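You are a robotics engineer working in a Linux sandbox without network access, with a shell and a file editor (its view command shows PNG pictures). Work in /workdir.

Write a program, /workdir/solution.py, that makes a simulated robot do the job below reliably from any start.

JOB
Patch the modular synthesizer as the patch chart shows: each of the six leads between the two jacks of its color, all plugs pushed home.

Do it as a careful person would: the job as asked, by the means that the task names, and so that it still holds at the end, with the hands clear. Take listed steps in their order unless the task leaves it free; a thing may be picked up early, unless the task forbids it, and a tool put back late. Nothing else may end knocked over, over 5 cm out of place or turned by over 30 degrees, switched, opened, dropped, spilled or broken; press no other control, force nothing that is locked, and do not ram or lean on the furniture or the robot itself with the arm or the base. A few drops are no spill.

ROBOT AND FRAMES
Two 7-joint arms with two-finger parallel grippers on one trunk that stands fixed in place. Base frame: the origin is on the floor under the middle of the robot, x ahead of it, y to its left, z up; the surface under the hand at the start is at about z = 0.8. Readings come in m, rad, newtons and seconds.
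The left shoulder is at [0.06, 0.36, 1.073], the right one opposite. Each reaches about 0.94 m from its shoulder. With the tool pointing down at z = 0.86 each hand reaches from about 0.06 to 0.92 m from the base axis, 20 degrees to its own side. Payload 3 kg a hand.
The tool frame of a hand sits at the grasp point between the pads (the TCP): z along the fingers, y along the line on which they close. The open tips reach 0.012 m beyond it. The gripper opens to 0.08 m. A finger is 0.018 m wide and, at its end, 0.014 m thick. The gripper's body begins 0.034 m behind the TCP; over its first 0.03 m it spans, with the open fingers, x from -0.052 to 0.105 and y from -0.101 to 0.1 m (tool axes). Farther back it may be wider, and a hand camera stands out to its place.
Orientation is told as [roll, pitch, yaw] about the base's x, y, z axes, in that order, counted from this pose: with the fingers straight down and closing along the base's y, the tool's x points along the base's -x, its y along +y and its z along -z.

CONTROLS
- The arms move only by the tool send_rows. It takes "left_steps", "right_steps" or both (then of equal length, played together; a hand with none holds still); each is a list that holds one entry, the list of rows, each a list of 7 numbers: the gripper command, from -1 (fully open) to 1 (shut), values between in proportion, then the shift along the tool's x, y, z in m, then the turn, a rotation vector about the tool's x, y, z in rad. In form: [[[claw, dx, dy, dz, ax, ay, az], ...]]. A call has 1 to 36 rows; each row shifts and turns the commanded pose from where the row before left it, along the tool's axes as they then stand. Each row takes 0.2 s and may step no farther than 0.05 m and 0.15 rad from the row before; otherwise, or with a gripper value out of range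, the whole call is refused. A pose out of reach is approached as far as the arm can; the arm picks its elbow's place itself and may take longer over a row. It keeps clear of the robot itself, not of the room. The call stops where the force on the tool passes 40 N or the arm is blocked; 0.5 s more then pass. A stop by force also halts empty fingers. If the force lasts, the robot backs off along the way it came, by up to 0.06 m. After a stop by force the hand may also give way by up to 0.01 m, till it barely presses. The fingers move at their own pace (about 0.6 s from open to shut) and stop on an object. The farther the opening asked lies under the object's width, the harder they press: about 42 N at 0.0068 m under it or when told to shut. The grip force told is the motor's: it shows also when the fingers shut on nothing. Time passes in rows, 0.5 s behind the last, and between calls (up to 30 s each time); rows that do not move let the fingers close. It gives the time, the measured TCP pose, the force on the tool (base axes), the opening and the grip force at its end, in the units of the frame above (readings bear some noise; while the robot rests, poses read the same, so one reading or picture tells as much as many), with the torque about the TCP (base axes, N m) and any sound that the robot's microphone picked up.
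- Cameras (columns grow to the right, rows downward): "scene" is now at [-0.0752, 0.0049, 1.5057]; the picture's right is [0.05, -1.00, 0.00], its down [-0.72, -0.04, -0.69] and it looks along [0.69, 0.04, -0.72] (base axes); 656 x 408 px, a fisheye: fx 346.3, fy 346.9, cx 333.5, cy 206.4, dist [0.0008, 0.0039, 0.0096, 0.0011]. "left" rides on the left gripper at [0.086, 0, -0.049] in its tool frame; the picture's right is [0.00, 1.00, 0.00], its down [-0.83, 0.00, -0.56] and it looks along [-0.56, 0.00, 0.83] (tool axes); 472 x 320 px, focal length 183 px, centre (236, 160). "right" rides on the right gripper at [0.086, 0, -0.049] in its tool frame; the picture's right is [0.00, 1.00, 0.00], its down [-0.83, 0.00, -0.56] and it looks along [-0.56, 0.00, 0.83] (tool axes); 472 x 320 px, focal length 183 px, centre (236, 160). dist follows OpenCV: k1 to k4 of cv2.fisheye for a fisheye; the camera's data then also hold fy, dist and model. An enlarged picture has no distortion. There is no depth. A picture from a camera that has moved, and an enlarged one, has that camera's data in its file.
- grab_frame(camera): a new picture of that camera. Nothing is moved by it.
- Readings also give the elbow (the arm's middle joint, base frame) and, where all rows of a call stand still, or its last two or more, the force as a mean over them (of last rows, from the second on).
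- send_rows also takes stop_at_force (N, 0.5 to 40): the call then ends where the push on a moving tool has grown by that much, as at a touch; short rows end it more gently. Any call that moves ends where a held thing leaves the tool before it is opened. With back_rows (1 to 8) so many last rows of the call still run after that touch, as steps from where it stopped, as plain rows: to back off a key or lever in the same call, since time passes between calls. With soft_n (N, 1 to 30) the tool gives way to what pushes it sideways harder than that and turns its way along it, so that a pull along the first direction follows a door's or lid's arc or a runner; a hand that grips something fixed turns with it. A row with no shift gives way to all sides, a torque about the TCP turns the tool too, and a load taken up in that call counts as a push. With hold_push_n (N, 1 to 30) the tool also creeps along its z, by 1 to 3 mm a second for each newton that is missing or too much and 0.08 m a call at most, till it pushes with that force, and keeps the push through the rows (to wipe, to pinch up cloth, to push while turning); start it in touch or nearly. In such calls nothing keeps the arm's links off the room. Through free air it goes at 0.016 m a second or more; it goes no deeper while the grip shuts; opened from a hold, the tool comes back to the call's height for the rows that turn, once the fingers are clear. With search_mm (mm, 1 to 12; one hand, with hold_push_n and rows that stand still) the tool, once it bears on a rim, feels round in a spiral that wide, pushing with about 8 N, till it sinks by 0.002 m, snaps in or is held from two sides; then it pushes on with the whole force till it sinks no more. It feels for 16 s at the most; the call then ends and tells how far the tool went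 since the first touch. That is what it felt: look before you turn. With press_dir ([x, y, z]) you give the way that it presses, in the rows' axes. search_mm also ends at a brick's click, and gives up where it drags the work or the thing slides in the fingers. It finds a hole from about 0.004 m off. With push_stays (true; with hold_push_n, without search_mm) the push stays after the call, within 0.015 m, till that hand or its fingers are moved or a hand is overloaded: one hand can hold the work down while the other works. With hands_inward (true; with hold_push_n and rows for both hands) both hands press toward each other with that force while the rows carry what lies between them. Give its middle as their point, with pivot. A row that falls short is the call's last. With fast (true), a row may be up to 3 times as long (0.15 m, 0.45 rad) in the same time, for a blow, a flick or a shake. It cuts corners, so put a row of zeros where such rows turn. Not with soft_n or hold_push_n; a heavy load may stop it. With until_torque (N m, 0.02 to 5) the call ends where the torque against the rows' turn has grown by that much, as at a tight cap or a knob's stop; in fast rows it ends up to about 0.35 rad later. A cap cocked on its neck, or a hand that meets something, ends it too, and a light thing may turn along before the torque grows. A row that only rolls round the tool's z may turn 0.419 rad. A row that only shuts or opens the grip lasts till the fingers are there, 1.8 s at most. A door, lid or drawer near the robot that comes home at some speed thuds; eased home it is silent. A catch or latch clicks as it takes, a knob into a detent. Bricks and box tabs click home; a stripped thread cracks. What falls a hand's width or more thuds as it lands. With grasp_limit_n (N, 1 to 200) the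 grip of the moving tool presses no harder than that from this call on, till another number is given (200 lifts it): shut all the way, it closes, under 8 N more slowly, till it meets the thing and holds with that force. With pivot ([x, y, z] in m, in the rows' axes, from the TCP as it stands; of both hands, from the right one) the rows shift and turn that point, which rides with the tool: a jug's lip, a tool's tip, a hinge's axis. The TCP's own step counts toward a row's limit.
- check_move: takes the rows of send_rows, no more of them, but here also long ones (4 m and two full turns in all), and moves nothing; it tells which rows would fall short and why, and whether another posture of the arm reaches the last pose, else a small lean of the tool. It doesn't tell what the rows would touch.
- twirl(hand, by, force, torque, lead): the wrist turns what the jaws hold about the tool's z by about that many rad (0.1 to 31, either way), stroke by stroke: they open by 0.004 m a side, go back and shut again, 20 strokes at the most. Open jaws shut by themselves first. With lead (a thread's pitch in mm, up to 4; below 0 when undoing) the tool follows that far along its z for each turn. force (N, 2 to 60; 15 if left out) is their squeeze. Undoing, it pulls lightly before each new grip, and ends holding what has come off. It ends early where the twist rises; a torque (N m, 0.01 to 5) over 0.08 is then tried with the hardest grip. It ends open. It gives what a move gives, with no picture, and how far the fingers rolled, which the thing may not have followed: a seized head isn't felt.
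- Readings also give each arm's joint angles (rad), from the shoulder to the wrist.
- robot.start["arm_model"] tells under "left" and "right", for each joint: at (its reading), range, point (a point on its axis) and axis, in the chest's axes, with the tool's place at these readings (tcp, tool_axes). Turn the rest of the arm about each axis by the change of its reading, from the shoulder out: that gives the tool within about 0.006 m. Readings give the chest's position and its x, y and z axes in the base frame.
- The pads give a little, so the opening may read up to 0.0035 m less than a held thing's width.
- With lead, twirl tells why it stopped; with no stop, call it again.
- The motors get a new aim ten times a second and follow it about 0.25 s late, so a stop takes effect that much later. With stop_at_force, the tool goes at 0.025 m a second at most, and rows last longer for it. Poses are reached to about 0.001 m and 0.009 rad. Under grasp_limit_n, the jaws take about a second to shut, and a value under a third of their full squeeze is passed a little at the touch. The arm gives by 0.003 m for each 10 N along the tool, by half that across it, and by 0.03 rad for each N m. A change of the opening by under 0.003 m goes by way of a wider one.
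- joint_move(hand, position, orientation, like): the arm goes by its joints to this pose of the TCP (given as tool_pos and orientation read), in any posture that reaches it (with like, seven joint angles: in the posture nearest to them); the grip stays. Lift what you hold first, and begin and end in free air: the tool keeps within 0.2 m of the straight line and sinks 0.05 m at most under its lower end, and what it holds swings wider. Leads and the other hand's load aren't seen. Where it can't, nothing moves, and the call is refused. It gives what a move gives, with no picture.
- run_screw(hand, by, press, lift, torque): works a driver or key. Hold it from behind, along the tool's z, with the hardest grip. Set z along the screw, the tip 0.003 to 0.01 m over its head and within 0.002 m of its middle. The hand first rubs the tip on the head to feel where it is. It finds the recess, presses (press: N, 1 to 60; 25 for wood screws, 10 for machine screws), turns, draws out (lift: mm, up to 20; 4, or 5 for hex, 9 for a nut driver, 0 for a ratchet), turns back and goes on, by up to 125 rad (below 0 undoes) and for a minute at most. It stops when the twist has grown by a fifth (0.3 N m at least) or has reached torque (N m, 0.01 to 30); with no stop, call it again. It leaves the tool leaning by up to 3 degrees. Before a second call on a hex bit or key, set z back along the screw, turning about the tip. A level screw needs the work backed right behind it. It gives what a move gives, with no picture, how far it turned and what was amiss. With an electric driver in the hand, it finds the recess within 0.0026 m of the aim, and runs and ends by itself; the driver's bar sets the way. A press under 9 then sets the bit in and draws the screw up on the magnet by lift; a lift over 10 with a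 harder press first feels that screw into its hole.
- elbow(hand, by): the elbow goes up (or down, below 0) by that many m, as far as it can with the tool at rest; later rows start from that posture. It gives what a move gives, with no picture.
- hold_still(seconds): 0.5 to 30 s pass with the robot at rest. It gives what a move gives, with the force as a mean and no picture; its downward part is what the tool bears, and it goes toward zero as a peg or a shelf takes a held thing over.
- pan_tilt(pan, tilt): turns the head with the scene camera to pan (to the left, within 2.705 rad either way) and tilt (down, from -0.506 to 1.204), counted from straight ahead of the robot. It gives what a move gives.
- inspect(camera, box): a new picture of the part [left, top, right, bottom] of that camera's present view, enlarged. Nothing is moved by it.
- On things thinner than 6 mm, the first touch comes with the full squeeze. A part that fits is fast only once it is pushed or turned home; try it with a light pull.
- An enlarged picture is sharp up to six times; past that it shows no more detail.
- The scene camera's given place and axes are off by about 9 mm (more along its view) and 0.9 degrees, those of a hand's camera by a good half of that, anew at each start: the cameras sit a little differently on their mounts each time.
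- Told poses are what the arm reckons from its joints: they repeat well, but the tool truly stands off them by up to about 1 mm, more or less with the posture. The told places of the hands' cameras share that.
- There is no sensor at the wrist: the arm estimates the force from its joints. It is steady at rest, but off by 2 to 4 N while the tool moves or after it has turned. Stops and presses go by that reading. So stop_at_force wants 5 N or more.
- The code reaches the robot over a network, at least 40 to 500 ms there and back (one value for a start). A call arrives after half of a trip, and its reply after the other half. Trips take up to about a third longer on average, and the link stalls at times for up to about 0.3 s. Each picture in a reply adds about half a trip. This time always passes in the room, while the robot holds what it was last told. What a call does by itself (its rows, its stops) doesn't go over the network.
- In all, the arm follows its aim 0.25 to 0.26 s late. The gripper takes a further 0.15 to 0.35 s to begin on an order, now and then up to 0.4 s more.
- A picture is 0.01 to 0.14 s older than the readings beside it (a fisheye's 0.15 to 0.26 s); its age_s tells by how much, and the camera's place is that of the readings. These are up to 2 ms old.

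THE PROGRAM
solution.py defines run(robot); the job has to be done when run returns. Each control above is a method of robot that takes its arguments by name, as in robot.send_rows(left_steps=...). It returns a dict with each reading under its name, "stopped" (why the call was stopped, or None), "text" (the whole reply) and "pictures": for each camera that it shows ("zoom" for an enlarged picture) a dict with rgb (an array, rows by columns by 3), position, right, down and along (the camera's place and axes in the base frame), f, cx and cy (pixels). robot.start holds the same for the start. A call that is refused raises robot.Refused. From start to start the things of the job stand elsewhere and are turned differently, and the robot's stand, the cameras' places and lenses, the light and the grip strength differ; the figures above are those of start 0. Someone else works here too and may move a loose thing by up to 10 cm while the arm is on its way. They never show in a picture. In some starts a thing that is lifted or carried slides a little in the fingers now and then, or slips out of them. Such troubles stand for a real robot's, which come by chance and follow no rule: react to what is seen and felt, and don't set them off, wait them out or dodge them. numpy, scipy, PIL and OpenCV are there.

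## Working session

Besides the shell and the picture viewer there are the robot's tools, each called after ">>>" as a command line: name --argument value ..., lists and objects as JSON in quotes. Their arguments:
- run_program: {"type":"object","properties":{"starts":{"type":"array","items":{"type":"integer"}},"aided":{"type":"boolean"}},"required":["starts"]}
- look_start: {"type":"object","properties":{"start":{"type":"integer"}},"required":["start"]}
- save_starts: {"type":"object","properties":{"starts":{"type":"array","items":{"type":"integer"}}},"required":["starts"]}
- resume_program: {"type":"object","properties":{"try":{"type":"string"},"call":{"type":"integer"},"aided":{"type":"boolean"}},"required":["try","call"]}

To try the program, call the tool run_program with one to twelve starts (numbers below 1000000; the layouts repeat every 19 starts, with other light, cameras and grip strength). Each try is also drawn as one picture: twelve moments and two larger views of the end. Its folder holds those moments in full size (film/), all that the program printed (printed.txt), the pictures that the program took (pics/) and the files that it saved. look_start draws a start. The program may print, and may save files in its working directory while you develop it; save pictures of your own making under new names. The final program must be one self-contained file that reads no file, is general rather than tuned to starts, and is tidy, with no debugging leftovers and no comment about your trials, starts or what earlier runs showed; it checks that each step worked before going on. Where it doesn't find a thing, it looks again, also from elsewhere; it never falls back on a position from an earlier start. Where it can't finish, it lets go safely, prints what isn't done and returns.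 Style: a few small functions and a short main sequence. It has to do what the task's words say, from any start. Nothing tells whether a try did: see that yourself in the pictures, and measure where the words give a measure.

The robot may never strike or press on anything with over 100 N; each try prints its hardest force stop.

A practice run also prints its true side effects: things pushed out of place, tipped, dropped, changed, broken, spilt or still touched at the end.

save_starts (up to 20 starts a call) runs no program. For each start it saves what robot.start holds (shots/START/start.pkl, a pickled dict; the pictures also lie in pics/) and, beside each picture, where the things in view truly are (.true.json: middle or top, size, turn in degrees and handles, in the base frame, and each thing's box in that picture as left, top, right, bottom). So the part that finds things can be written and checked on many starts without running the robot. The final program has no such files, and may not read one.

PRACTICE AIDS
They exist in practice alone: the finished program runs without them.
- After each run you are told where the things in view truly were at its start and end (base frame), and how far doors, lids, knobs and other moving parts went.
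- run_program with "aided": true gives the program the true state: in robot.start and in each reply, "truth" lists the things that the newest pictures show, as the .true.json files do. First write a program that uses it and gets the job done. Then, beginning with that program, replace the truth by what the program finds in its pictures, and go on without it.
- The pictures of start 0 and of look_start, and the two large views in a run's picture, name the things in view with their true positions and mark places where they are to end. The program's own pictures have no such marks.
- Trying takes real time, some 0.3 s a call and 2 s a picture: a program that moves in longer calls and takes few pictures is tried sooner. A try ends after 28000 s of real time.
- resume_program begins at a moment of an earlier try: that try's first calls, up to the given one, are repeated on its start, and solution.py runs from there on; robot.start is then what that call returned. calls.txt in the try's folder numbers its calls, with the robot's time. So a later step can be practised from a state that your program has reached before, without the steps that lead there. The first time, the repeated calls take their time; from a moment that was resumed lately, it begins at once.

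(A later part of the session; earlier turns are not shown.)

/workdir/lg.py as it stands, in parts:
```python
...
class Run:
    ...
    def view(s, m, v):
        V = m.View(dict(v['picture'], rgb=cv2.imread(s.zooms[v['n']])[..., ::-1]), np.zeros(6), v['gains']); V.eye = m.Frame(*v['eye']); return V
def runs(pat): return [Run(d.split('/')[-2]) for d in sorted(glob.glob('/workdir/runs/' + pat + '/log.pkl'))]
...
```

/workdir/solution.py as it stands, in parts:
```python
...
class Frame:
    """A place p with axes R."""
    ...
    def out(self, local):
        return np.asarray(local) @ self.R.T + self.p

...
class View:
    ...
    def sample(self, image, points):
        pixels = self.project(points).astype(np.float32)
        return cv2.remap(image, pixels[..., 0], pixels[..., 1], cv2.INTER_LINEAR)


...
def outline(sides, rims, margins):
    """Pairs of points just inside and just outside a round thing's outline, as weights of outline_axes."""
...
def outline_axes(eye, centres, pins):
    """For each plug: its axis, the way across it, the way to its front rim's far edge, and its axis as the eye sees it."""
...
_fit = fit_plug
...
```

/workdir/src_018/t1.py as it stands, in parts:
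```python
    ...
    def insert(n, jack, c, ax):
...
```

View /workdir/my/a.png

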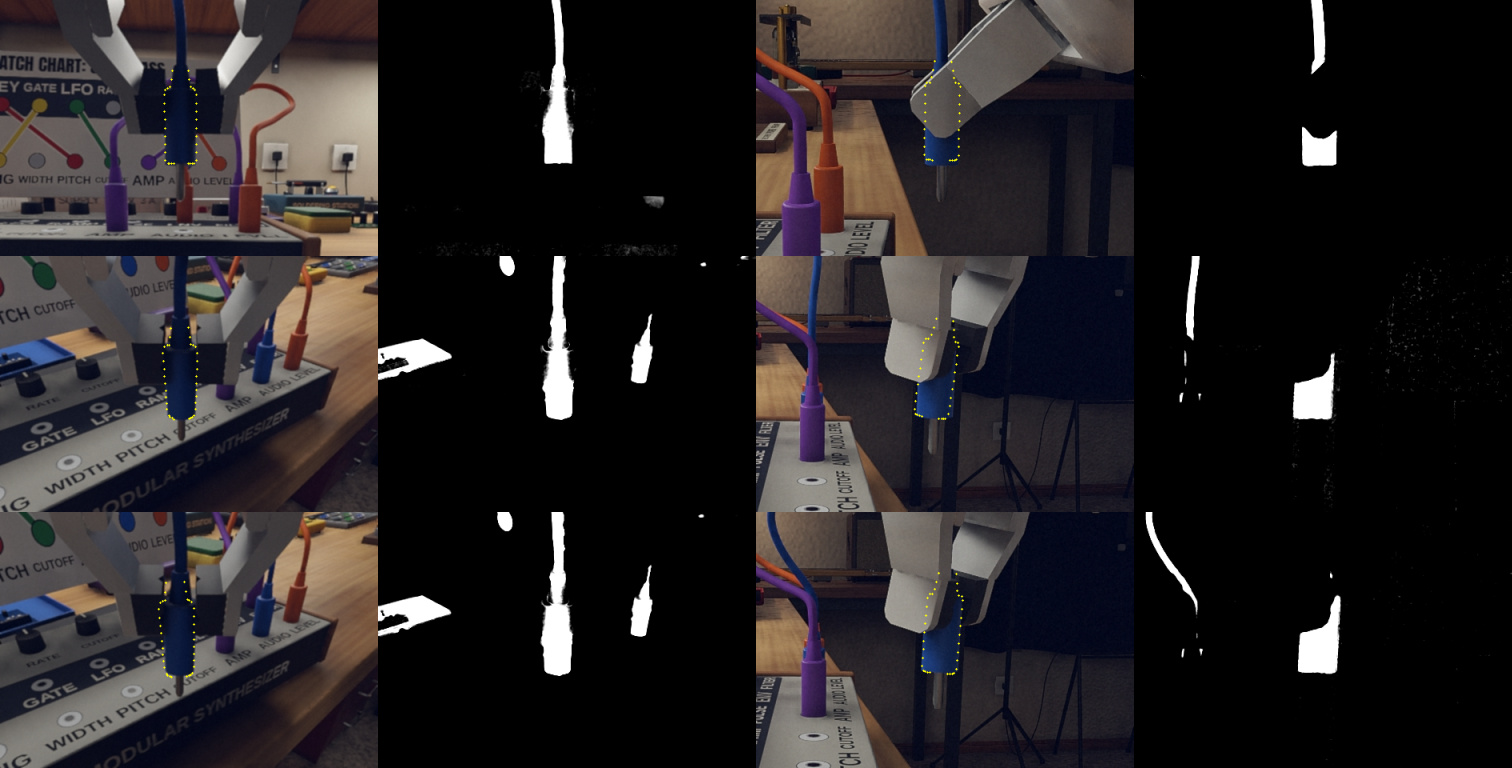

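```bash
cd /workdir && cat > my/se.py <<'E'
import sys; sys.path.insert(0,'/workdir')
from lg import *
n=0
for pat in sys.argv[1:]:
  for r in runs(pat):
    C=[c for c in r.log['calls'] if c['control']=='send_rows']
    for i,c in enumerate(C):
        if c['where'].endswith('push_home') and not C[i-1]['where'].endswith('push_home'):
            n+=1
            z0=C[i-1]['right_tool_pos'][2]-0.005
            if 'first touch' in C[i+1]['text'] or (z0-c['right_tool_pos'][2])<0.006:
                f=[f for f in r.log['fits'] if f['call']<c['n']][-1]
                print(r.name,c['n'],f['color'],'z%d'%f['views'][0]['n'],' | '.join('%.1f %s%s'%((z0-d['right_tool_pos'][2])*1000,np.round(d['right_ft_force']).astype(int),' SNAP'*('snap' in d['text'] and 'heard' in d['text'])) for d in C[i:i+4]),[l[-30:] for l in C[i+1]['text'].split('\n') if 'first touch' in l], (C[i+1]['stopped'] or '')[:50])
print(n)
E
python my/se.py '01[6789]*' '02*' 2>&1 | cut -c1-260
```

```text
016_start44 94 purple z29 1.0 [1 2 2] | 12.9 [2 0 1] SNAP | 12.9 [-2 -1 18] | 12.9 [ 0 -3  2] ['ch: [0.0002, -0.0001, -0.0055]'] stopped in row 3 (right hand): it sank and bears a
016_start44 169 orange z54 0.4 [ 1 -1  2] | 14.3 [ 1 -1  3] SNAP | 14.4 [-2 -1 15] | 14.4 [ 0 -2  0] ['ch: [0.0003, -0.0026, -0.0135]'] stopped in row 3 (right hand): it sank and bears a
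017_start21 257 blue z80 -1.6 [ 0 -1  0] | 12.4 [2 0 0] SNAP | 12.4 [ 2 -4 24] | 12.4 [ 2 -1  0] ['ch: [-0.0009, 0.0015, -0.0136]'] stopped in row 3 (right hand): it sank and bears a
017_start21 405 green z129 0.3 [ 1  3 -1] | 13.2 [1 0 2] SNAP | 13.3 [ 0 -4 23] | 13.2 [1 2 0] ['ch: [-0.0004, 0.0015, -0.0128]'] stopped in row 3 (right hand): it sank and bears a
017_start21 501 red z159 5.7 [3 2 4] | 12.7 [-3 -2 20] SNAP | 12.7 [2 2 1] | 12.3 [1 0 2] [] 
017_start57 112 purple z32 5.6 [2 1 4] | 13.8 [-3 -2 20] SNAP | 13.8 [2 2 3] | 13.6 [-2 -2  2] [] 
017_start57 186 orange z57 5.4 [1 0 3] | 13.2 [ 0 -2 17] SNAP | 13.2 [2 0 0] | 12.8 [-1  1  0] [] 
017_start57 242 blue z78 -1.3 [1 0 2] | 12.1 [1 0 0] SNAP | 14.0 [ 1 -2 21] | 14.0 [ 1 -1  0] ['ch: [-0.0006, 0.0016, -0.0133]'] stopped in row 3 (right hand): it sank and bears a
017_start57 265 blue z84 5.8 [3 0 4] | 13.6 [ 0  1 18] SNAP | 13.6 [1 1 2] | 13.1 [1 0 1] [] 
017_start57 317 yellow z103 2.8 [ 1 -1  0] | 15.0 [2 0 0] SNAP | 16.2 [ 0 -1 13] | 16.1 [3 3 0] ['uch: [0.0003, -0.0011, -0.005]'] stopped in row 3 (right hand): it sank and bears a
017_start57 414 green z134 2.4 [0 1 1] | 11.3 [1 0 0] | 17.0 [ 1 -2 15] SNAP | 16.9 [1 0 1] ['h: [-0.0018, -0.0016, -0.0089]'] stopped in row 3 (right hand): it sank and bears a
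017_start57 466 red z152 5.6 [2 3 2] | 12.3 [ 1  1 22] SNAP | 12.3 [4 6 0] | 12.3 [1 0 0] [] 
017_start57 488 red z158 5.1 [2 1 4] | 13.4 [-1  1 17] SNAP | 13.4 [2 5 0] | 12.9 [0 1 2] [] 
017_start63 88 purple z24 1.8 [2 0 0] | 14.5 [ 2 -2  0] SNAP | 14.6 [ 1 -2 21] | 14.6 [1 0 1] ['h: [-0.0001, -0.0008, -0.0124]'] stopped in row 3 (right hand): it sank and bears a
017_start63 199 orange z61 5.4 [0 3 4] | 13.0 [-3  2 18] SNAP | 13.0 [6 4 2] | 12.6 [2 1 2] [] 
017_start63 251 blue z80 -0.8 [-1  0  2] | 13.2 [2 0 1] SNAP | 13.3 [ 0 -3 24] | 13.2 [1 0 0] ['ch: [0.0008, -0.0019, -0.0136]'] stopped in row 3 (right hand): it sank and bears a
017_start63 403 green z131 0.5 [ 0 -3  3] | 13.0 [2 0 2] SNAP | 13.0 [ 0 -4 25] | 13.0 [ 1 -2  1] ['ch: [-0.0003, -0.0001, -0.006]'] stopped in row 3 (right hand): it sank and bears a
017_start63 501 red z161 5.8 [ 2 -1  4] | 15.5 [-1 -1 15] SNAP | 15.5 [2 2 2] | 13.6 [0 2 2] [] 
017_start70 88 purple z24 -2.1 [ 1 -1  2] | 11.8 [ 1 -1  0] SNAP | 11.8 [ 3 -4 25] | 11.8 [ 4 -1  0] ['ch: [-0.0004, 0.0038, -0.0138]'] stopped in row 3 (right hand): it sank and bears a
017_start70 171 orange z51 5.9 [ 2 -1  2] | 11.3 [ 4 -2 30] SNAP | 11.3 [4 0 0] | 10.2 [ 1  0 -1] [] 
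017_start70 245 blue z76 6.0 [2 3 0] | 10.3 [ 4  2 29] SNAP | 10.3 [0 5 0] | 9.4 [0 1 0] [] 
017_start70 319 yellow z101 -2.3 [2 0 2] | 10.9 [1 1 3] SNAP | 11.3 [ 2 -2 30] | 11.2 [1 0 1] ['ouch: [0.0002, 0.0005, -0.012]'] stopped in row 3 (right hand): it sank and bears a
017_start70 342 yellow z107 5.8 [2 3 6] | 11.8 [ 2 -1 26] SNAP | 11.8 [2 2 4] | 13.0 [2 1 2] [] 
017_start70 394 green z126 1.3 [ 1 -1  2] | 14.5 [1 2 3] SNAP | 14.9 [ 1 -2 30] | 14.8 [1 0 3] ['ch: [0.0004, -0.0011, -0.0128]'] stopped in row 3 (right hand): it sank and bears a
017_start70 417 green z132 1.4 [0 0 0] | 14.2 [ 1  0 -1] SNAP | 14.7 [-5 -3 20] | 14.6 [-1  0  1] ['ch: [-0.0005, 0.0002, -0.0126]'] stopped in row 3 (right hand): it sank and bears a
017_start70 480 red z153 0.3 [1 0 2] | 13.7 [1 1 3] SNAP | 14.0 [ 2 -1 30] | 13.9 [0 2 3] ['h: [-0.0007, -0.0016, -0.0134]'] stopped in row 3 (right hand): it sank and bears a
018_start22 401 green z118 0.3 [ 0 -1  1] | 12.9 [1 0 2] SNAP | 13.0 [ 1  0 23] | 12.9 [1 2 1] ['ch: [0.0005, -0.0007, -0.0126]'] stopped in row 3 (right hand): it sank and bears a
018_start22 425 green z124 5.8 [1 3 5] | 12.5 [ 0  1 20] SNAP | 12.5 [4 3 2] | 12.1 [1 1 3] [] 
018_start26 250 blue z73 1.5 [2 2 4] | 15.3 [2 2 3] SNAP | 15.3 [ 2 -2 23] | 15.3 [1 0 4] ['uch: [0.002, -0.0036, -0.0137]'] stopped in row 3 (right hand): it sank and bears a
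018_start26 328 yellow z96 1.4 [0 0 2] | 11.5 [ 2 -1  3] | 15.5 [ 1 -2 19] SNAP | 15.5 [ 3 -1  4] ['ch: [0.0043, -0.0012, -0.0097]'] stopped in row 3 (right hand): it sank and bears a
018_start26 410 green z121 -0.1 [ 3 -2  1] | 12.7 [ 1 -2  3] SNAP | 12.8 [ 0 -3 22] | 12.7 [ 3 -1  2] ['ch: [0.0003, -0.0008, -0.0124]'] stopped in row 3 (right hand): it sank and bears a
018_start26 509 red z148 2.3 [ 0 -1  2] | 16.2 [ 0 -3  2] SNAP | 16.2 [-2 -5 16] | 16.2 [ 1 -3  1] ['h: [-0.0005, -0.0017, -0.0134]'] stopped in row 3 (right hand): it sank and bears a
018_start29 193 orange z55 2.5 [5 1 0] | 11.4 [ 4  0 13] SNAP | 11.3 [8 1 1] | 11.0 [2 2 1] [] 
018_start29 251 blue z74 5.8 [ 2 -2  3] | 11.5 [ 0 -4 26] SNAP | 11.4 [ 4  1 -1] | 11.4 [1 0 0] [] 
018_start29 332 yellow z99 4.9 [3 1 2] | 10.1 [ 4 -3 24] SNAP | 10.1 [ 4 -2  1] | 10.1 [-1  0  2] [] 
018_start29 355 yellow z105 2.0 [-1  1  3] | 15.3 [1 1 1] SNAP | 15.3 [ 0 -2 16] | 15.3 [2 0 2] ['uch: [0.0009, 0.0001, -0.0127]'] stopped in row 3 (right hand): it sank and bears a
018_start29 437 green z130 5.9 [ 1 -1  5] | 14.9 [-1 -1 12] SNAP | 14.8 [1 2 0] | 13.6 [2 0 2] [] 
018_start29 493 red z147 0.9 [-3 -1  2] | 12.6 [1 0 2] SNAP | 12.7 [-2 -5 26] | 12.6 [-3  0  2] ['h: [-0.0003, -0.0001, -0.0059]'] stopped in row 3 (right hand): it sank and bears a
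018_start29 517 red z153 1.8 [1 1 1] | 14.4 [1 0 2] SNAP | 14.4 [-3 -4 18] | 14.4 [ 1 -2  2] ['ouch: [0.0001, 0.0003, -0.009]'] stopped in row 3 (right hand): it sank and bears a
018_start31 429 yellow z122 0.2 [-1  0  2] | 1.0 [-4  0 10] | -4.3 [-1 -1  2] | -24.2 [0 0 1] ['ouch: [0.0005, 0.001, -0.0004]'] 
018_start31 583 green z163 -0.5 [1 1 1] | 12.2 [1 2 0] SNAP | 12.2 [ 2  3 23] | 12.2 [0 1 1] ['uch: [0.0001, 0.0001, -0.0064]'] stopped in row 3 (right hand): it sank and bears a
018_start37 119 purple z33 1.6 [1 0 0] | 14.4 [0 2 1] SNAP | 14.5 [-4 -1 19] | 14.4 [0 2 1] ['h: [-0.0001, -0.0002, -0.0056]'] stopped in row 3 (right hand): it sank and bears a
018_start37 178 orange z52 1.9 [-2 -1 -1] | 14.9 [0 0 0] SNAP | 14.9 [ 0 -2 20] | 14.9 [-1  0  0] ['h: [-0.0012, -0.0003, -0.0126]'] stopped in row 3 (right hand): it sank and bears a
018_start37 202 orange z58 5.9 [ 3 -1  4] | 13.5 [ 0 -4 15] SNAP | 13.5 [4 0 1] | 13.1 [ 2 -1  2] [] 
018_start37 337 yellow z100 5.4 [1 5 5] | 11.7 [ 0  4 25] SNAP | 11.7 [4 6 4] | 11.7 [0 2 2] [] 
018_start37 418 green z125 -1.0 [ 1 -1  1] | 12.5 [1 0 0] SNAP | 12.5 [ 1 -3 22] | 12.5 [ 2 -1  0] ['ch: [-0.0015, 0.0002, -0.0133]'] stopped in row 3 (right hand): it sank and bears a
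018_start54 347 yellow z104 2.6 [0 0 2] | 15.2 [ 2  1 -1] SNAP | 15.2 [ 1 -2 17] | 15.2 [2 1 0] ['touch: [-0.0004, 0.0, -0.0116]'] stopped in row 3 (right hand): it sank and bears a
019_start20 197 orange z55 5.7 [2 1 1] | 13.4 [ 2 -1 14] SNAP | 13.4 [0 0 3] | 13.9 [ 2  0 -1] [] 
019_start23 117 purple z31 2.0 [-1  1  0] | 14.4 [0 1 2] SNAP | 14.4 [-4 -2 22] | 14.4 [-2 -1  6] ['uch: [0.0002, 0.0002, -0.0059]'] stopped in row 3 (right hand): it sank and bears a
019_start23 173 orange z48 5.9 [-4  0  1] | 12.0 [ 0 -2 25] SNAP | 12.0 [2 0 4] | 12.0 [1 1 0] [] 
019_start23 197 orange z54 5.7 [-1 -1  4] | 13.9 [-2 -2 15] SNAP | 13.9 [-4 -1  4] | 13.6 [0 0 0] [] 
019_start23 331 yellow z94 0.1 [-1  0  1] | 12.5 [-1 -1  3] SNAP | 12.5 [-1 -2 22] | 12.5 [0 0 5] ['h: [-0.0002, -0.0002, -0.0059]'] stopped in row 3 (right hand): it sank and bears a
019_start23 514 red z146 1.1 [ 2 -1  1] | 14.7 [ 0 -1  2] SNAP | 14.8 [-4 -5 19] | 14.8 [ 0 -2  5] ['ch: [0.0007, -0.0011, -0.0134]'] stopped in row 3 (right hand): it sank and bears a
019_start24 118 purple z32 1.4 [-1  1  0] | 14.1 [2 0 2] SNAP | 14.3 [-1 -4 18] | 14.3 [ 1 -1  4] ['ch: [0.0006, -0.0001, -0.0056]'] stopped in row 3 (right hand): it sank and bears a
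019_start24 198 orange z55 2.7 [ 0 -1  3] | 15.5 [ 1 -1  3] SNAP | 15.5 [-1 -2 18] | 15.5 [ 1 -1  4] ['ch: [0.0005, -0.0004, -0.0126]'] stopped in row 3 (right hand): it sank and bears a
019_start24 357 yellow z101 3.4 [0 0 1] | 16.0 [-1 -1  1] SNAP | 16.1 [-2 -4 14] | 16.1 [ 0 -2  2] ['h: [-0.0002, -0.0002, -0.0059]'] stopped in row 3 (right hand): it sank and bears a
019_start24 416 green z119 5.9 [ 0 -1  6] | 12.3 [ 1 -4 25] SNAP | 12.3 [-1 -1  2] | 12.3 [-1 -1  0] [] 
019_start24 498 red z143 5.7 [0 0 3] | 12.2 [ 0 -2 25] SNAP | 12.1 [0 0 6] | 12.2 [0 0 1] [] 
019_start27 197 orange z55 4.7 [0 0 4] | 13.9 [-2  1 14] SNAP | 13.9 [-2  2  1] | 14.2 [ 0 -1  2] [] 
019_start27 276 blue z78 2.6 [0 1 3] | 15.2 [1 0 0] SNAP | 15.2 [-3 -2 15] | 15.2 [-1  0  3] ['uch: [0.0006, 0.0004, -0.0064]'] stopped in row 3 (right hand): it sank and bears a
019_start27 513 red z146 0.3 [4 2 1] | 13.8 [1 1 2] SNAP | 13.9 [-1 -1 17] | 13.9 [2 2 5] ['uch: [0.001, -0.0007, -0.0134]'] stopped in row 3 (right hand): it sank and bears a
019_start28 119 purple z33 5.9 [2 3 3] | 14.1 [-2  3 15] SNAP | 14.1 [0 4 3] | 14.7 [0 1 0] [] 
019_start28 253 blue z73 5.3 [ 2 -5  4] | 11.7 [ 1 -5 23] SNAP | 11.7 [ 1 -1  2] | 11.8 [ 2 -2  1] [] 
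019_start28 414 green z120 5.6 [1 0 4] | 12.1 [-3 -2 25] SNAP | 12.1 [0 0 3] | 12.1 [1 0 3] [] 
019_start50 198 orange z56 5.8 [-1 -1  3] | 15.3 [-1  0 13] SNAP | 15.3 [ 0 -1  4] | 15.7 [-1 -1  3] [] 
019_start50 277 blue z79 5.8 [2 0 4] | 14.8 [ 0 -1 15] SNAP | 14.8 [0 0 7] | 14.4 [0 1 1] [] 
019_start50 356 yellow z102 5.3 [1 0 3] | 14.6 [ 0 -4 14] SNAP | 14.6 [ 0 -2  4] | 15.5 [1 0 0] [] 
020_start1 1008 green z273 2.2 [-1  1  2] | 14.0 [0 2 3] SNAP | 14.1 [ 0 -1 23] | 14.0 [0 1 5] ['ch: [-0.0001, 0.0001, -0.0057]'] stopped in row 3 (right hand): it sank and bears a
020_start15 93 purple z25 5.5 [3 2 6] | 12.2 [ 4  0 22] SNAP | 12.1 [2 1 4] | 13.0 [1 0 0] [] 
020_start15 634 blue z171 5.8 [3 0 4] | 12.7 [ 2 -1 21] SNAP | 12.7 [ 1 -2  4] | 12.7 [1 0 0] [] 
020_start15 658 blue z177 5.4 [ 2 -2  3] | 12.5 [ 3 -3 19] SNAP | 12.5 [ 4 -2  5] | 12.4 [ 1 -1  1] [] 
020_start15 713 yellow z194 5.2 [4 3 3] | 12.7 [ 4 -1 20] SNAP | 12.7 [ 4 -1  5] | 12.7 [ 1 -2  2] [] 
020_start3 129 purple z34 5.4 [2 1 3] | 13.2 [ 3 -2 16] SNAP | 13.2 [0 0 3] | 13.9 [ 0 -1 -1] [] 
020_start3 269 orange z73 5.8 [ 0 -1  4] | 14.2 [-2 -1 16] SNAP | 14.2 [-3  0  5] | 14.0 [0 2 2] [] 
020_start3 449 yellow z125 5.5 [-1  0  3] | 14.4 [-2 -2 12] SNAP | 14.4 [-3 -1  3] | 14.2 [ 1 -1  0] [] 
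020_start3 494 blue z137 5.3 [ 0 -3  5] | 14.5 [-2 -4 13] SNAP | 14.5 [ 0 -2  5] | 15.1 [0 0 2] [] 
020_start4 220 orange z60 5.5 [3 0 2] | 14.1 [ 3 -1 13] SNAP | 14.1 [5 0 2] | 7.7 [ 5  1 -2] [] 
021_start1 182 orange z51 2.8 [ 0 -1  0] | 14.3 [1 0 0] SNAP | 14.4 [ 1 -2 22] | 14.3 [0 0 4] ['ch: [-0.0003, 0.0001, -0.0055]'] stopped in row 3 (right hand): it sank and bears a
021_start1 661 yellow z190 5.2 [2 1 2] | 12.6 [ 3 -2 19] SNAP | 12.6 [1 0 1] | 12.7 [0 0 0] [] 
021_start1 1048 green z305 5.6 [0 0 5] | 12.6 [-2 -3 17] SNAP | 12.6 [ 1 -1  3] | 13.3 [ 1 -1  1] [] 
021_start15 181 orange z52 1.5 [1 1 4] | 14.2 [2 0 4] SNAP | 15.3 [ 4 -2 27] | 15.2 [ 3 -1 11] [' touch: [0.0, 0.0002, -0.0057]'] stopped in row 3 (right hand): it sank and bears a
021_start15 254 orange z72 1.1 [ 1  1 -1] | 14.0 [2 1 2] SNAP | 14.4 [ 3 -2 23] | 14.4 [2 0 4] [' touch: [0.0, 0.0011, -0.0121]'] stopped in row 3 (right hand): it sank and bears a
021_start2 1274 red z371 5.3 [2 0 6] | 13.0 [-1 -3 18] SNAP | 12.9 [0 2 5] | 13.7 [0 0 4] [] 
021_start3 773 yellow z228 5.9 [ 1 -3  4] | 13.5 [ 2 -4 17] SNAP | 13.5 [ 3 -1  0] | 13.3 [1 0 1] [] 
021_start3 1252 green z368 4.3 [-14  -4   4] | 14.0 [-13  -5  12] SNAP | 14.0 [-13  -4   1] | 13.5 [-4  0  4] [] 
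021_start4 124 purple z33 5.9 [ 0 -1  4] | 13.6 [-1 -2 18] SNAP | 13.6 [0 0 5] | 14.5 [0 1 2] [] 
021_start4 528 orange z154 1.6 [0 2 3] | 10.4 [-1  0  3] | 15.1 [ 2 -2 20] SNAP | 15.1 [1 0 7] ['ch: [-0.0009, 0.0011, -0.0087]'] stopped in row 3 (right hand): it sank and bears a
021_start4 553 orange z160 5.1 [ 0 -1  2] | 13.4 [-1 -3 15] SNAP | 13.4 [ 1 -1  2] | 13.2 [0 2 2] [] 
021_start4 782 yellow z229 -2.0 [-3  2  3] | 3.1 [-2  1  3] | -4.2 [-1  0 -1] | -24.6 [0 1 1] ['h: [-0.0015, -0.0023, -0.0048]'] stopped in row 3 (right hand): it sank and bears a
021_start4 852 yellow z248 -1.4 [-1 -1  1] | 4.5 [0 0 1] | 15.3 [ 2 -4 19] SNAP | 15.3 [ 1 -2  6] ['ch: [-0.0014, -0.0018, -0.005]'] stopped in row 3 (right hand): it sank and bears a
021_start4 964 yellow z274 3.1 [1 0 2] | 10.1 [2 3 1] | 15.0 [ 0 -2 19] | 15.9 [ 0 -3 28] SNAP ['h: [-0.0023, -0.0016, -0.0067]'] stopped in row 3 (right hand): it sank and bears a
023_start106 117 purple z31 5.6 [-3 -1  4] | 12.2 [-2  0 18] SNAP | 12.2 [0 0 4] | 13.1 [1 0 2] [] 
023_start106 170 orange z47 5.7 [-1  1  7] | 11.4 [ 2  1 25] SNAP | 11.3 [1 1 5] | 11.4 [-1  0  2] [] 
023_start106 247 blue z69 5.8 [-1 -1  3] | 11.9 [ 1 -4 28] SNAP | 11.8 [ 0 -3  6] | 11.8 [0 0 3] [] 
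023_start106 324 yellow z91 5.7 [0 0 4] | 12.3 [-1 -2 21] SNAP | 12.3 [-1  0  5] | 12.3 [-2  1  0] [] 
023_start106 348 yellow z97 1.8 [-1  1  1] | 14.4 [-1  1  2] SNAP | 14.4 [-4 -2 16] | 14.4 [-1  0  4] ['h: [-0.0005, -0.0002, -0.0057]'] stopped in row 3 (right hand): it sank and bears a
023_start109 93 purple z25 5.8 [1 0 5] | 11.9 [ 1 -1 20] SNAP | 11.8 [1 1 0] | 12.1 [ 0  1 -1] [] 
023_start109 170 orange z47 0.0 [ 1 -2  0] | 12.2 [1 0 3] SNAP | 12.2 [ 2 -2 23] | 12.2 [1 0 8] ['touch: [-0.0003, 0.0, -0.0059]'] stopped in row 3 (right hand): it sank and bears a
023_start109 195 orange z53 -1.4 [-1  0  0] | 11.0 [1 0 2] SNAP | 11.0 [-4 -1 19] | 11.0 [0 0 4] ['h: [-0.0001, -0.0001, -0.0062]'] stopped in row 3 (right hand): it sank and bears a
023_start109 326 yellow z91 1.7 [ 1 -1  1] | 13.3 [0 0 2] SNAP | 13.4 [-1 -2 22] | 13.4 [0 0 7] ['touch: [-0.0002, 0.0, -0.0058]'] stopped in row 3 (right hand): it sank and bears a
023_start109 427 green z118 5.8 [ 0 -1  5] | 12.6 [-3 -3 19] SNAP | 12.6 [ 0 -1  4] | 13.3 [1 0 4] [] 
023_start109 478 red z132 5.9 [1 4 5] | 12.1 [ 1  4 23] SNAP | 12.1 [1 4 3] | 12.1 [2 1 0] [] 
023_start110 170 orange z47 4.0 [4 1 2] | 14.6 [1 1 2] SNAP | 14.7 [ 2 -1 23] | 14.7 [1 1 4] ['uch: [0.0001, 0.0002, -0.0058]'] stopped in row 3 (right hand): it sank and bears a
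023_start110 426 green z119 5.1 [ 1 -2  5] | 12.6 [ 0 -3 18] SNAP | 12.6 [ 2 -2  4] | 13.1 [ 1 -1  2] [] 
023_start112 194 orange z53 5.7 [ 3 -1  3] | 15.3 [ 3 -1 11] SNAP | 15.3 [ 2 -1  0] | 15.0 [ 2 -2  1] [] 
023_start112 425 green z119 5.6 [ 1 -2  4] | 15.3 [ 0 -1 12] SNAP | 15.3 [2 0 3] | 14.8 [0 0 2] [] 
023_start115 194 orange z53 5.7 [0 1 3] | 13.4 [-2 -2 16] SNAP | 13.3 [-3  1  1] | 13.9 [0 0 1] [] 
023_start115 324 yellow z91 5.8 [1 2 4] | 13.2 [ 2 -1 20] SNAP | 13.2 [2 2 3] | 13.2 [ 0 -1  0] [] 
023_start115 500 red z139 5.9 [0 1 6] | 12.9 [-1 -3 18] SNAP | 12.9 [ 1 -2  5] | 12.6 [1 0 2] [] 
023_start124 194 orange z53 5.2 [ 0 -2  3] | 14.0 [ 0 -2 12] SNAP | 14.0 [ 1 -1  3] | 14.4 [1 0 0] [] 
023_start124 271 blue z75 2.2 [0 1 1] | 11.4 [-2 -1  1] | 15.6 [-4 -4 15] SNAP | 15.6 [ 0 -2  2] ['ch: [0.0012, -0.0013, -0.0092]'] stopped in row 3 (right hand): it sank and bears a
023_start124 325 yellow z91 1.5 [ 0 -1  1] | 12.2 [0 0 0] SNAP | 13.2 [-1 -3 19] | 13.2 [ 1 -1  3] ['ch: [0.0003, -0.0001, -0.0053]'] stopped in row 3 (right hand): it sank and bears a
023_start124 427 green z119 5.3 [ 0 -1  3] | 13.9 [-2 -1 16] SNAP | 13.9 [0 1 4] | 14.4 [0 1 3] [] 
023_start124 502 red z139 3.0 [ 2 -1  0] | 15.9 [1 0 1] SNAP | 15.9 [-2 -3 14] | 15.9 [ 1 -1  3] ['ch: [0.0005, -0.0007, -0.0124]'] stopped in row 3 (right hand): it sank and bears a
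023_start130 94 purple z26 5.2 [3 0 4] | 14.0 [ 4  0 16] SNAP | 14.0 [1 2 5] | 14.1 [0 0 1] [] 
023_start130 502 red z141 5.9 [0 0 7] | 15.1 [-2 -3 17] SNAP | 15.1 [ 0 -1  6] | 15.8 [1 1 2] [] 
023_start145 194 orange z53 4.7 [0 1 5] | 14.2 [ 2  1 16] SNAP | 14.2 [0 3 5] | 14.3 [ 1 -1  4] [] 
023_start145 271 blue z75 5.5 [2 0 4] | 13.4 [ 0 -2 17] SNAP | 13.4 [3 0 3] | 13.8 [1 0 2] [] 
023_start145 324 yellow z91 5.6 [2 2 2] | 13.7 [ 2  1 14] SNAP | 13.7 [0 1 2] | 14.0 [ 0  1 -1] [] 
023_start145 425 green z119 4.8 [2 2 3] | 14.1 [ 1 -2 14] SNAP | 14.1 [-1  2  4] | 14.2 [0 0 4] [] 
023_start145 502 red z141 5.1 [-1  1  4] | 13.9 [-1 -2 14] SNAP | 13.9 [-2 -2  3] | 13.7 [2 0 1] [] 
023_start154 271 blue z75 1.4 [0 0 0] | 5.2 [-3  1  8] | 13.5 [ 4 -8 21] | 18.8 [ 4 -5 17] ['ouch: [0.002, 0.0037, -0.0034]'] 
023_start154 566 green z148 5.7 [ 1 -1  3] | 14.6 [ 1 -2 12] SNAP | 14.6 [ 2 -2  3] | 15.1 [ 3 -1  0] [] 
023_start154 617 red z162 0.6 [0 0 1] | 14.6 [2 2 2] SNAP | 14.6 [ 0 -1 19] | 14.6 [1 0 5] ['uch: [0.0007, 0.0019, -0.0136]'] stopped in row 3 (right hand): it sank and bears a
023_start158 195 orange z54 5.6 [ 1 -1  4] | 13.6 [-2 -1 13] SNAP | 13.6 [-2 -1  2] | 13.6 [0 0 1] [] 
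023_start158 272 blue z76 5.7 [ 0 -1  5] | 13.2 [-5 -1 16] SNAP | 13.2 [-1  1  5] | 14.0 [ 0 -1  3] [] 
023_start158 426 green z120 1.3 [2 0 1] | 14.1 [4 1 1] SNAP | 14.1 [ 0 -1 16] | 14.1 [3 0 4] ['uch: [0.0003, 0.0006, -0.0064]'] stopped in row 3 (right hand): it sank and bears a
023_start171 195 orange z54 4.8 [0 3 4] | 13.9 [-1  1 12] SNAP | 13.9 [0 0 4] | 13.6 [0 0 1] [] 
023_start171 325 yellow z92 4.8 [4 2 2] | 14.0 [ 4  0 14] SNAP | 14.0 [ 2 -2  4] | 15.2 [ 2 -1  1] [] 
023_start171 426 green z120 5.7 [0 0 4] | 14.6 [-1 -3 13] SNAP | 14.6 [ 0 -1  4] | 15.1 [0 0 2] [] 
023_start171 501 red z140 5.9 [2 1 3] | 15.7 [ 2 -1 10] SNAP | 15.7 [0 0 4] | 16.4 [2 1 1] [] 
023_start184 194 orange z53 5.0 [1 1 2] | 12.8 [-2 -1 14] SNAP | 12.8 [1 0 0] | 12.4 [2 0 1] [] 
023_start184 324 yellow z91 5.7 [6 0 4] | 12.5 [ 4 -3 19] SNAP | 12.5 [ 2 -1  2] | 12.5 [2 0 1] [] 
023_start184 348 yellow z97 5.9 [5 3 3] | 13.1 [ 3  1 19] SNAP | 13.1 [5 3 3] | 13.8 [3 1 1] [] 
023_start184 481 red z136 6.0 [2 0 4] | 12.3 [ 1 -2 23] SNAP | 12.3 [ 1 -3  2] | 12.7 [-1  0  1] [] 
451
```

```bash
cd /workdir && nproc && cat > my/hf.py <<'E'
import sys; sys.path.insert(0,'/workdir')
from lg import *
import solution as m, multiprocessing as mp
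def make(w, pinpts, margins):
    PIN = m.outline([(a, m.PIN_RADIUS) for a in pinpts], [], margins)
    def outline_scores(view, layers, body, centres, pins):
        basis = m.outline_axes(view.eye.p, centres, pins)
        inside, outside = (view.sample(layers[0], centres[:, None] + points @ basis) for points in body)
        metal, beside = (view.sample(layers[1], centres[:, None] + points @ basis) for points in PIN)
        return (inside - outside).mean(1) + w * np.tanh(np.linalg.norm(metal - beside, axis=2) / 0.15).mean(1)
    return outline_scores
P5=np.linspace(0.014,0.022,5)
FRONT=m.outline([s for s in m.SIDES if s[0]>-0.004],[m.FRONT_RIM],(0.0004,0.001,0.003))
FRONT2=m.outline([s for s in m.SIDES if s[0]>-0.004],[m.FRONT_RIM],(0.0002,0.0006,0.002))
WH2=m.outline(m.SIDES,[m.FRONT_RIM,m.REAR_RIM],(0.0002,0.0006,0.002))
VAR={'old':(make(.15,P5,(0.0004,)),m.WHOLE_OUTLINE),'w.4':(make(.4,P5,(0.0004,)),m.WHOLE_OUTLINE),'front':(make(.15,P5,(0.0004,)),FRONT),'front2':(make(.15,P5,(0.0004,)),FRONT2),'front.4':(make(.4,P5,(0.0004,)),FRONT),'wh2':(make(.15,P5,(0.0004,)),WH2)}
def job(name):
    cv2.setNumThreads(1)
    r=Run(name); out=[]
    C=r.log['calls']
    for f in r.log['fits']:
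        if not f['where'].startswith('plug_in'): continue
        nxt=[c for c in C if f['call']<c['n']<f['call']+12 and 'first touch' in c['text']]
        went=None
        if nxt: went=np.array(eval([l for l in nxt[0]['text'].split('\n') if 'first touch' in l][0].split(':')[-1]))*1000
        pm=[c for c in C if f['call']<c['n'] and c['control']=='send_rows'][0]; c0=[c for c in C if c['n']<=f['call'] and 'right_orientation' in c][-1]
        R=lambda c:m.Rotation.from_euler('xyz',c['right_orientation']).as_matrix()
        V=[r.view(m,v) for v in f['views']]; res={}
        for k,(sc,body) in VAR.items():
            m.outline_scores=sc
            p,s=m._fit(V,f['color'],m.Frame(*f['guess']),f['spread'],body)
            res[k]=np.r_[R(pm)@R(c0).T@(p.out([0,0,m.PIN_TIP])-m.Frame(*f['plug']).out([0,0,m.PIN_TIP]))*1000,np.degrees(p.z@f['guess'][1][:,0]),s]
        out.append((name,f['views'][0]['n'],f['color'],went,res))
    return out
if __name__=='__main__':
    names=[r.name for p in ('017*','018*','019*','023*') for r in runs(p)]
    with mp.Pool(4) as P: O=sum(P.map(job,names),[])
    pickle.dump(O,open('/workdir/my/hf.pkl','wb'))
    np.set_printoptions(precision=2)
    for k in VAR:
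        A=np.array([o[4][k] for o in O]); print(k,'mean',A.mean(0),'sd',A.std(0),'min score',np.sort(np.sqrt(A[:,4:].clip(0).prod(1)))[:5])
    np.set_printoptions(precision=1)
    for o in O:
        if o[3] is not None and np.hypot(*o[3][:2])>1.4: print(o[0][:12],o[1],o[2][:3],-o[3][:2],*[o[4][k][[0,1,3]] for k in VAR])
E
time OMP_NUM_THREADS=1 python my/hf.py 2>&1 | tail -40 | cut -c1-220
```

```text
2
old mean [ 0.    0.    0.   -0.02  0.69  0.54] sd [0.   0.   0.   1.57 0.12 0.09] min score [0.45 0.45 0.45 0.45 0.46]
w.4 mean [-0.02  0.02 -0.01  0.03  0.9   0.73] sd [0.31 0.29 0.33 1.5  0.14 0.1 ] min score [0.62 0.62 0.63 0.65 0.65]
front mean [ 0.29  0.02  0.05 -0.79  0.89  0.83] sd [0.91 0.31 0.36 2.81 0.13 0.18] min score [0.44 0.48 0.52 0.54 0.6 ]
front2 mean [ 0.15  0.05  0.02 -0.33  0.75  0.73] sd [0.85 0.35 0.53 2.47 0.15 0.16] min score [0.37 0.38 0.43 0.49 0.5 ]
front.4 mean [ 0.04  0.04  0.05 -0.14  1.09  1.02] sd [0.52 0.27 0.43 1.85 0.15 0.18] min score [0.66 0.71 0.72 0.75 0.78]
wh2 mean [-0.03 -0.01 -0.04  0.09  0.57  0.48] sd [0.32 0.27 0.57 1.54 0.12 0.09] min score [0.36 0.37 0.37 0.38 0.39]
017_start21 80 blu [ 0.9 -1.5] [0.  0.  0.3] [-0.   0.   0.4] [-0.1 -0.1  0.8] [-0.1  0.1  1.1] [-0.1  0.   1. ] [0.1 0.  0.2]
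017_start21 129 gre [ 0.4 -1.5] [0.  0.  0.6] [0.  0.1 0.6] [0.  0.1 0.1] [-0.  -0.1  0.8] [ 0.  -0.   0.3] [-0.   0.   0.6]
017_start57 78 blu [ 0.6 -1.6] [0.  0.  3.3] [ 0.1 -0.6  2.8] [-0.1  0.   3.5] [-0.2  0.1  4.5] [0.  0.  3.2] [ 0.4 -0.   2. ]
017_start57 134 gre [1.8 1.6] [ 0.   0.  -1.5] [-0.   0.  -1.4] [ 0.2  0.1 -3. ] [-0.1 -0.1 -1.4] [ 0.3  0.2 -3.2] [-0.1 -0.  -1.6]
017_start63 80 blu [-0.8  1.9] [0.  0.  0.3] [-0.1  0.2  0.5] [ 0.2 -0.1 -0.6] [-0.4  0.2  0.7] [ 0.1  0.2 -0.4] [-0.3  0.1  0.5]
017_start70 24 pur [ 0.4 -3.8] [0.  0.  0.9] [0.1 0.  0.8] [0.1 2.  1. ] [-0.2 -0.7  1.9] [0.1 0.3 0.7] [0.  0.1 0.9]
017_start70 153 red [0.7 1.6] [0.  0.  0.7] [0.1 0.  0.7] [ 2.5  2.2 -6.3] [ 0.1  2.1 -0.4] [0.1 0.  0.2] [0.1 0.1 0.4]
018_start26 73 blu [-2.   3.6] [ 0.   0.  -0.5] [-0.   0.  -0.3] [ 0.8 -0.1 -3. ] [ 0.8  0.1 -2.9] [ 0.1 -0.  -1.4] [-0.1  0.  -0.4]
018_start26 96 yel [-4.3  1.2] [ 0.   0.  -3.7] [-3.8  0.4  2.7] [-0.1  0.1 -8.3] [-2.7  0.4 -1.5] [-3.6  0.4 -0. ] [-3.8  0.4  1.8]
018_start26 148 red [0.5 1.7] [ 0.   0.  -1.5] [-0.2  0.3 -1. ] [-0.2  0.1 -1. ] [-0.4  0.4 -0.6] [-0.3  0.3 -0.6] [-0.2  0.4 -0.6]
018_start37 125 gre [ 1.5 -0.2] [0.  0.  0.9] [-0.  -0.1  0.9] [ 2.8 -0.1 -8.4] [ 3.2  0.1 -9.7] [ 0.6 -0.1 -2.3] [ 0.3  0.2 -0.2]
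023_start124 75 blu [-1.2  1.3] [ 0.   0.  -2.4] [-0.1  0.2 -2. ] [ 0.  -0.1 -1.1] [-0.7  0.6  3.5] [-0.3  0.7  0.1] [-0.2  0.7 -1.6]
023_start154 75 blu [-2.  -3.7] [ 0.   0.  -6.9] [-1.6  1.6 -2.3] [-0.5  0.9 -1.7] [-0.4  0.5 -4.4] [-2.2  1.8  2.1] [-0.   0.1 -6.6]
023_start154 162 red [-0.7 -1.9] [0.  0.  0.3] [-0.4 -3.5  0.2] [-0.2 -1.8 -0.3] [-0.7 -1.6  1.2] [-0.1 -2.5 -0.4] [-0.6 -1.5  1. ]
real	4m12.984s
user	7m38.451s
sys	0m39.360s
```

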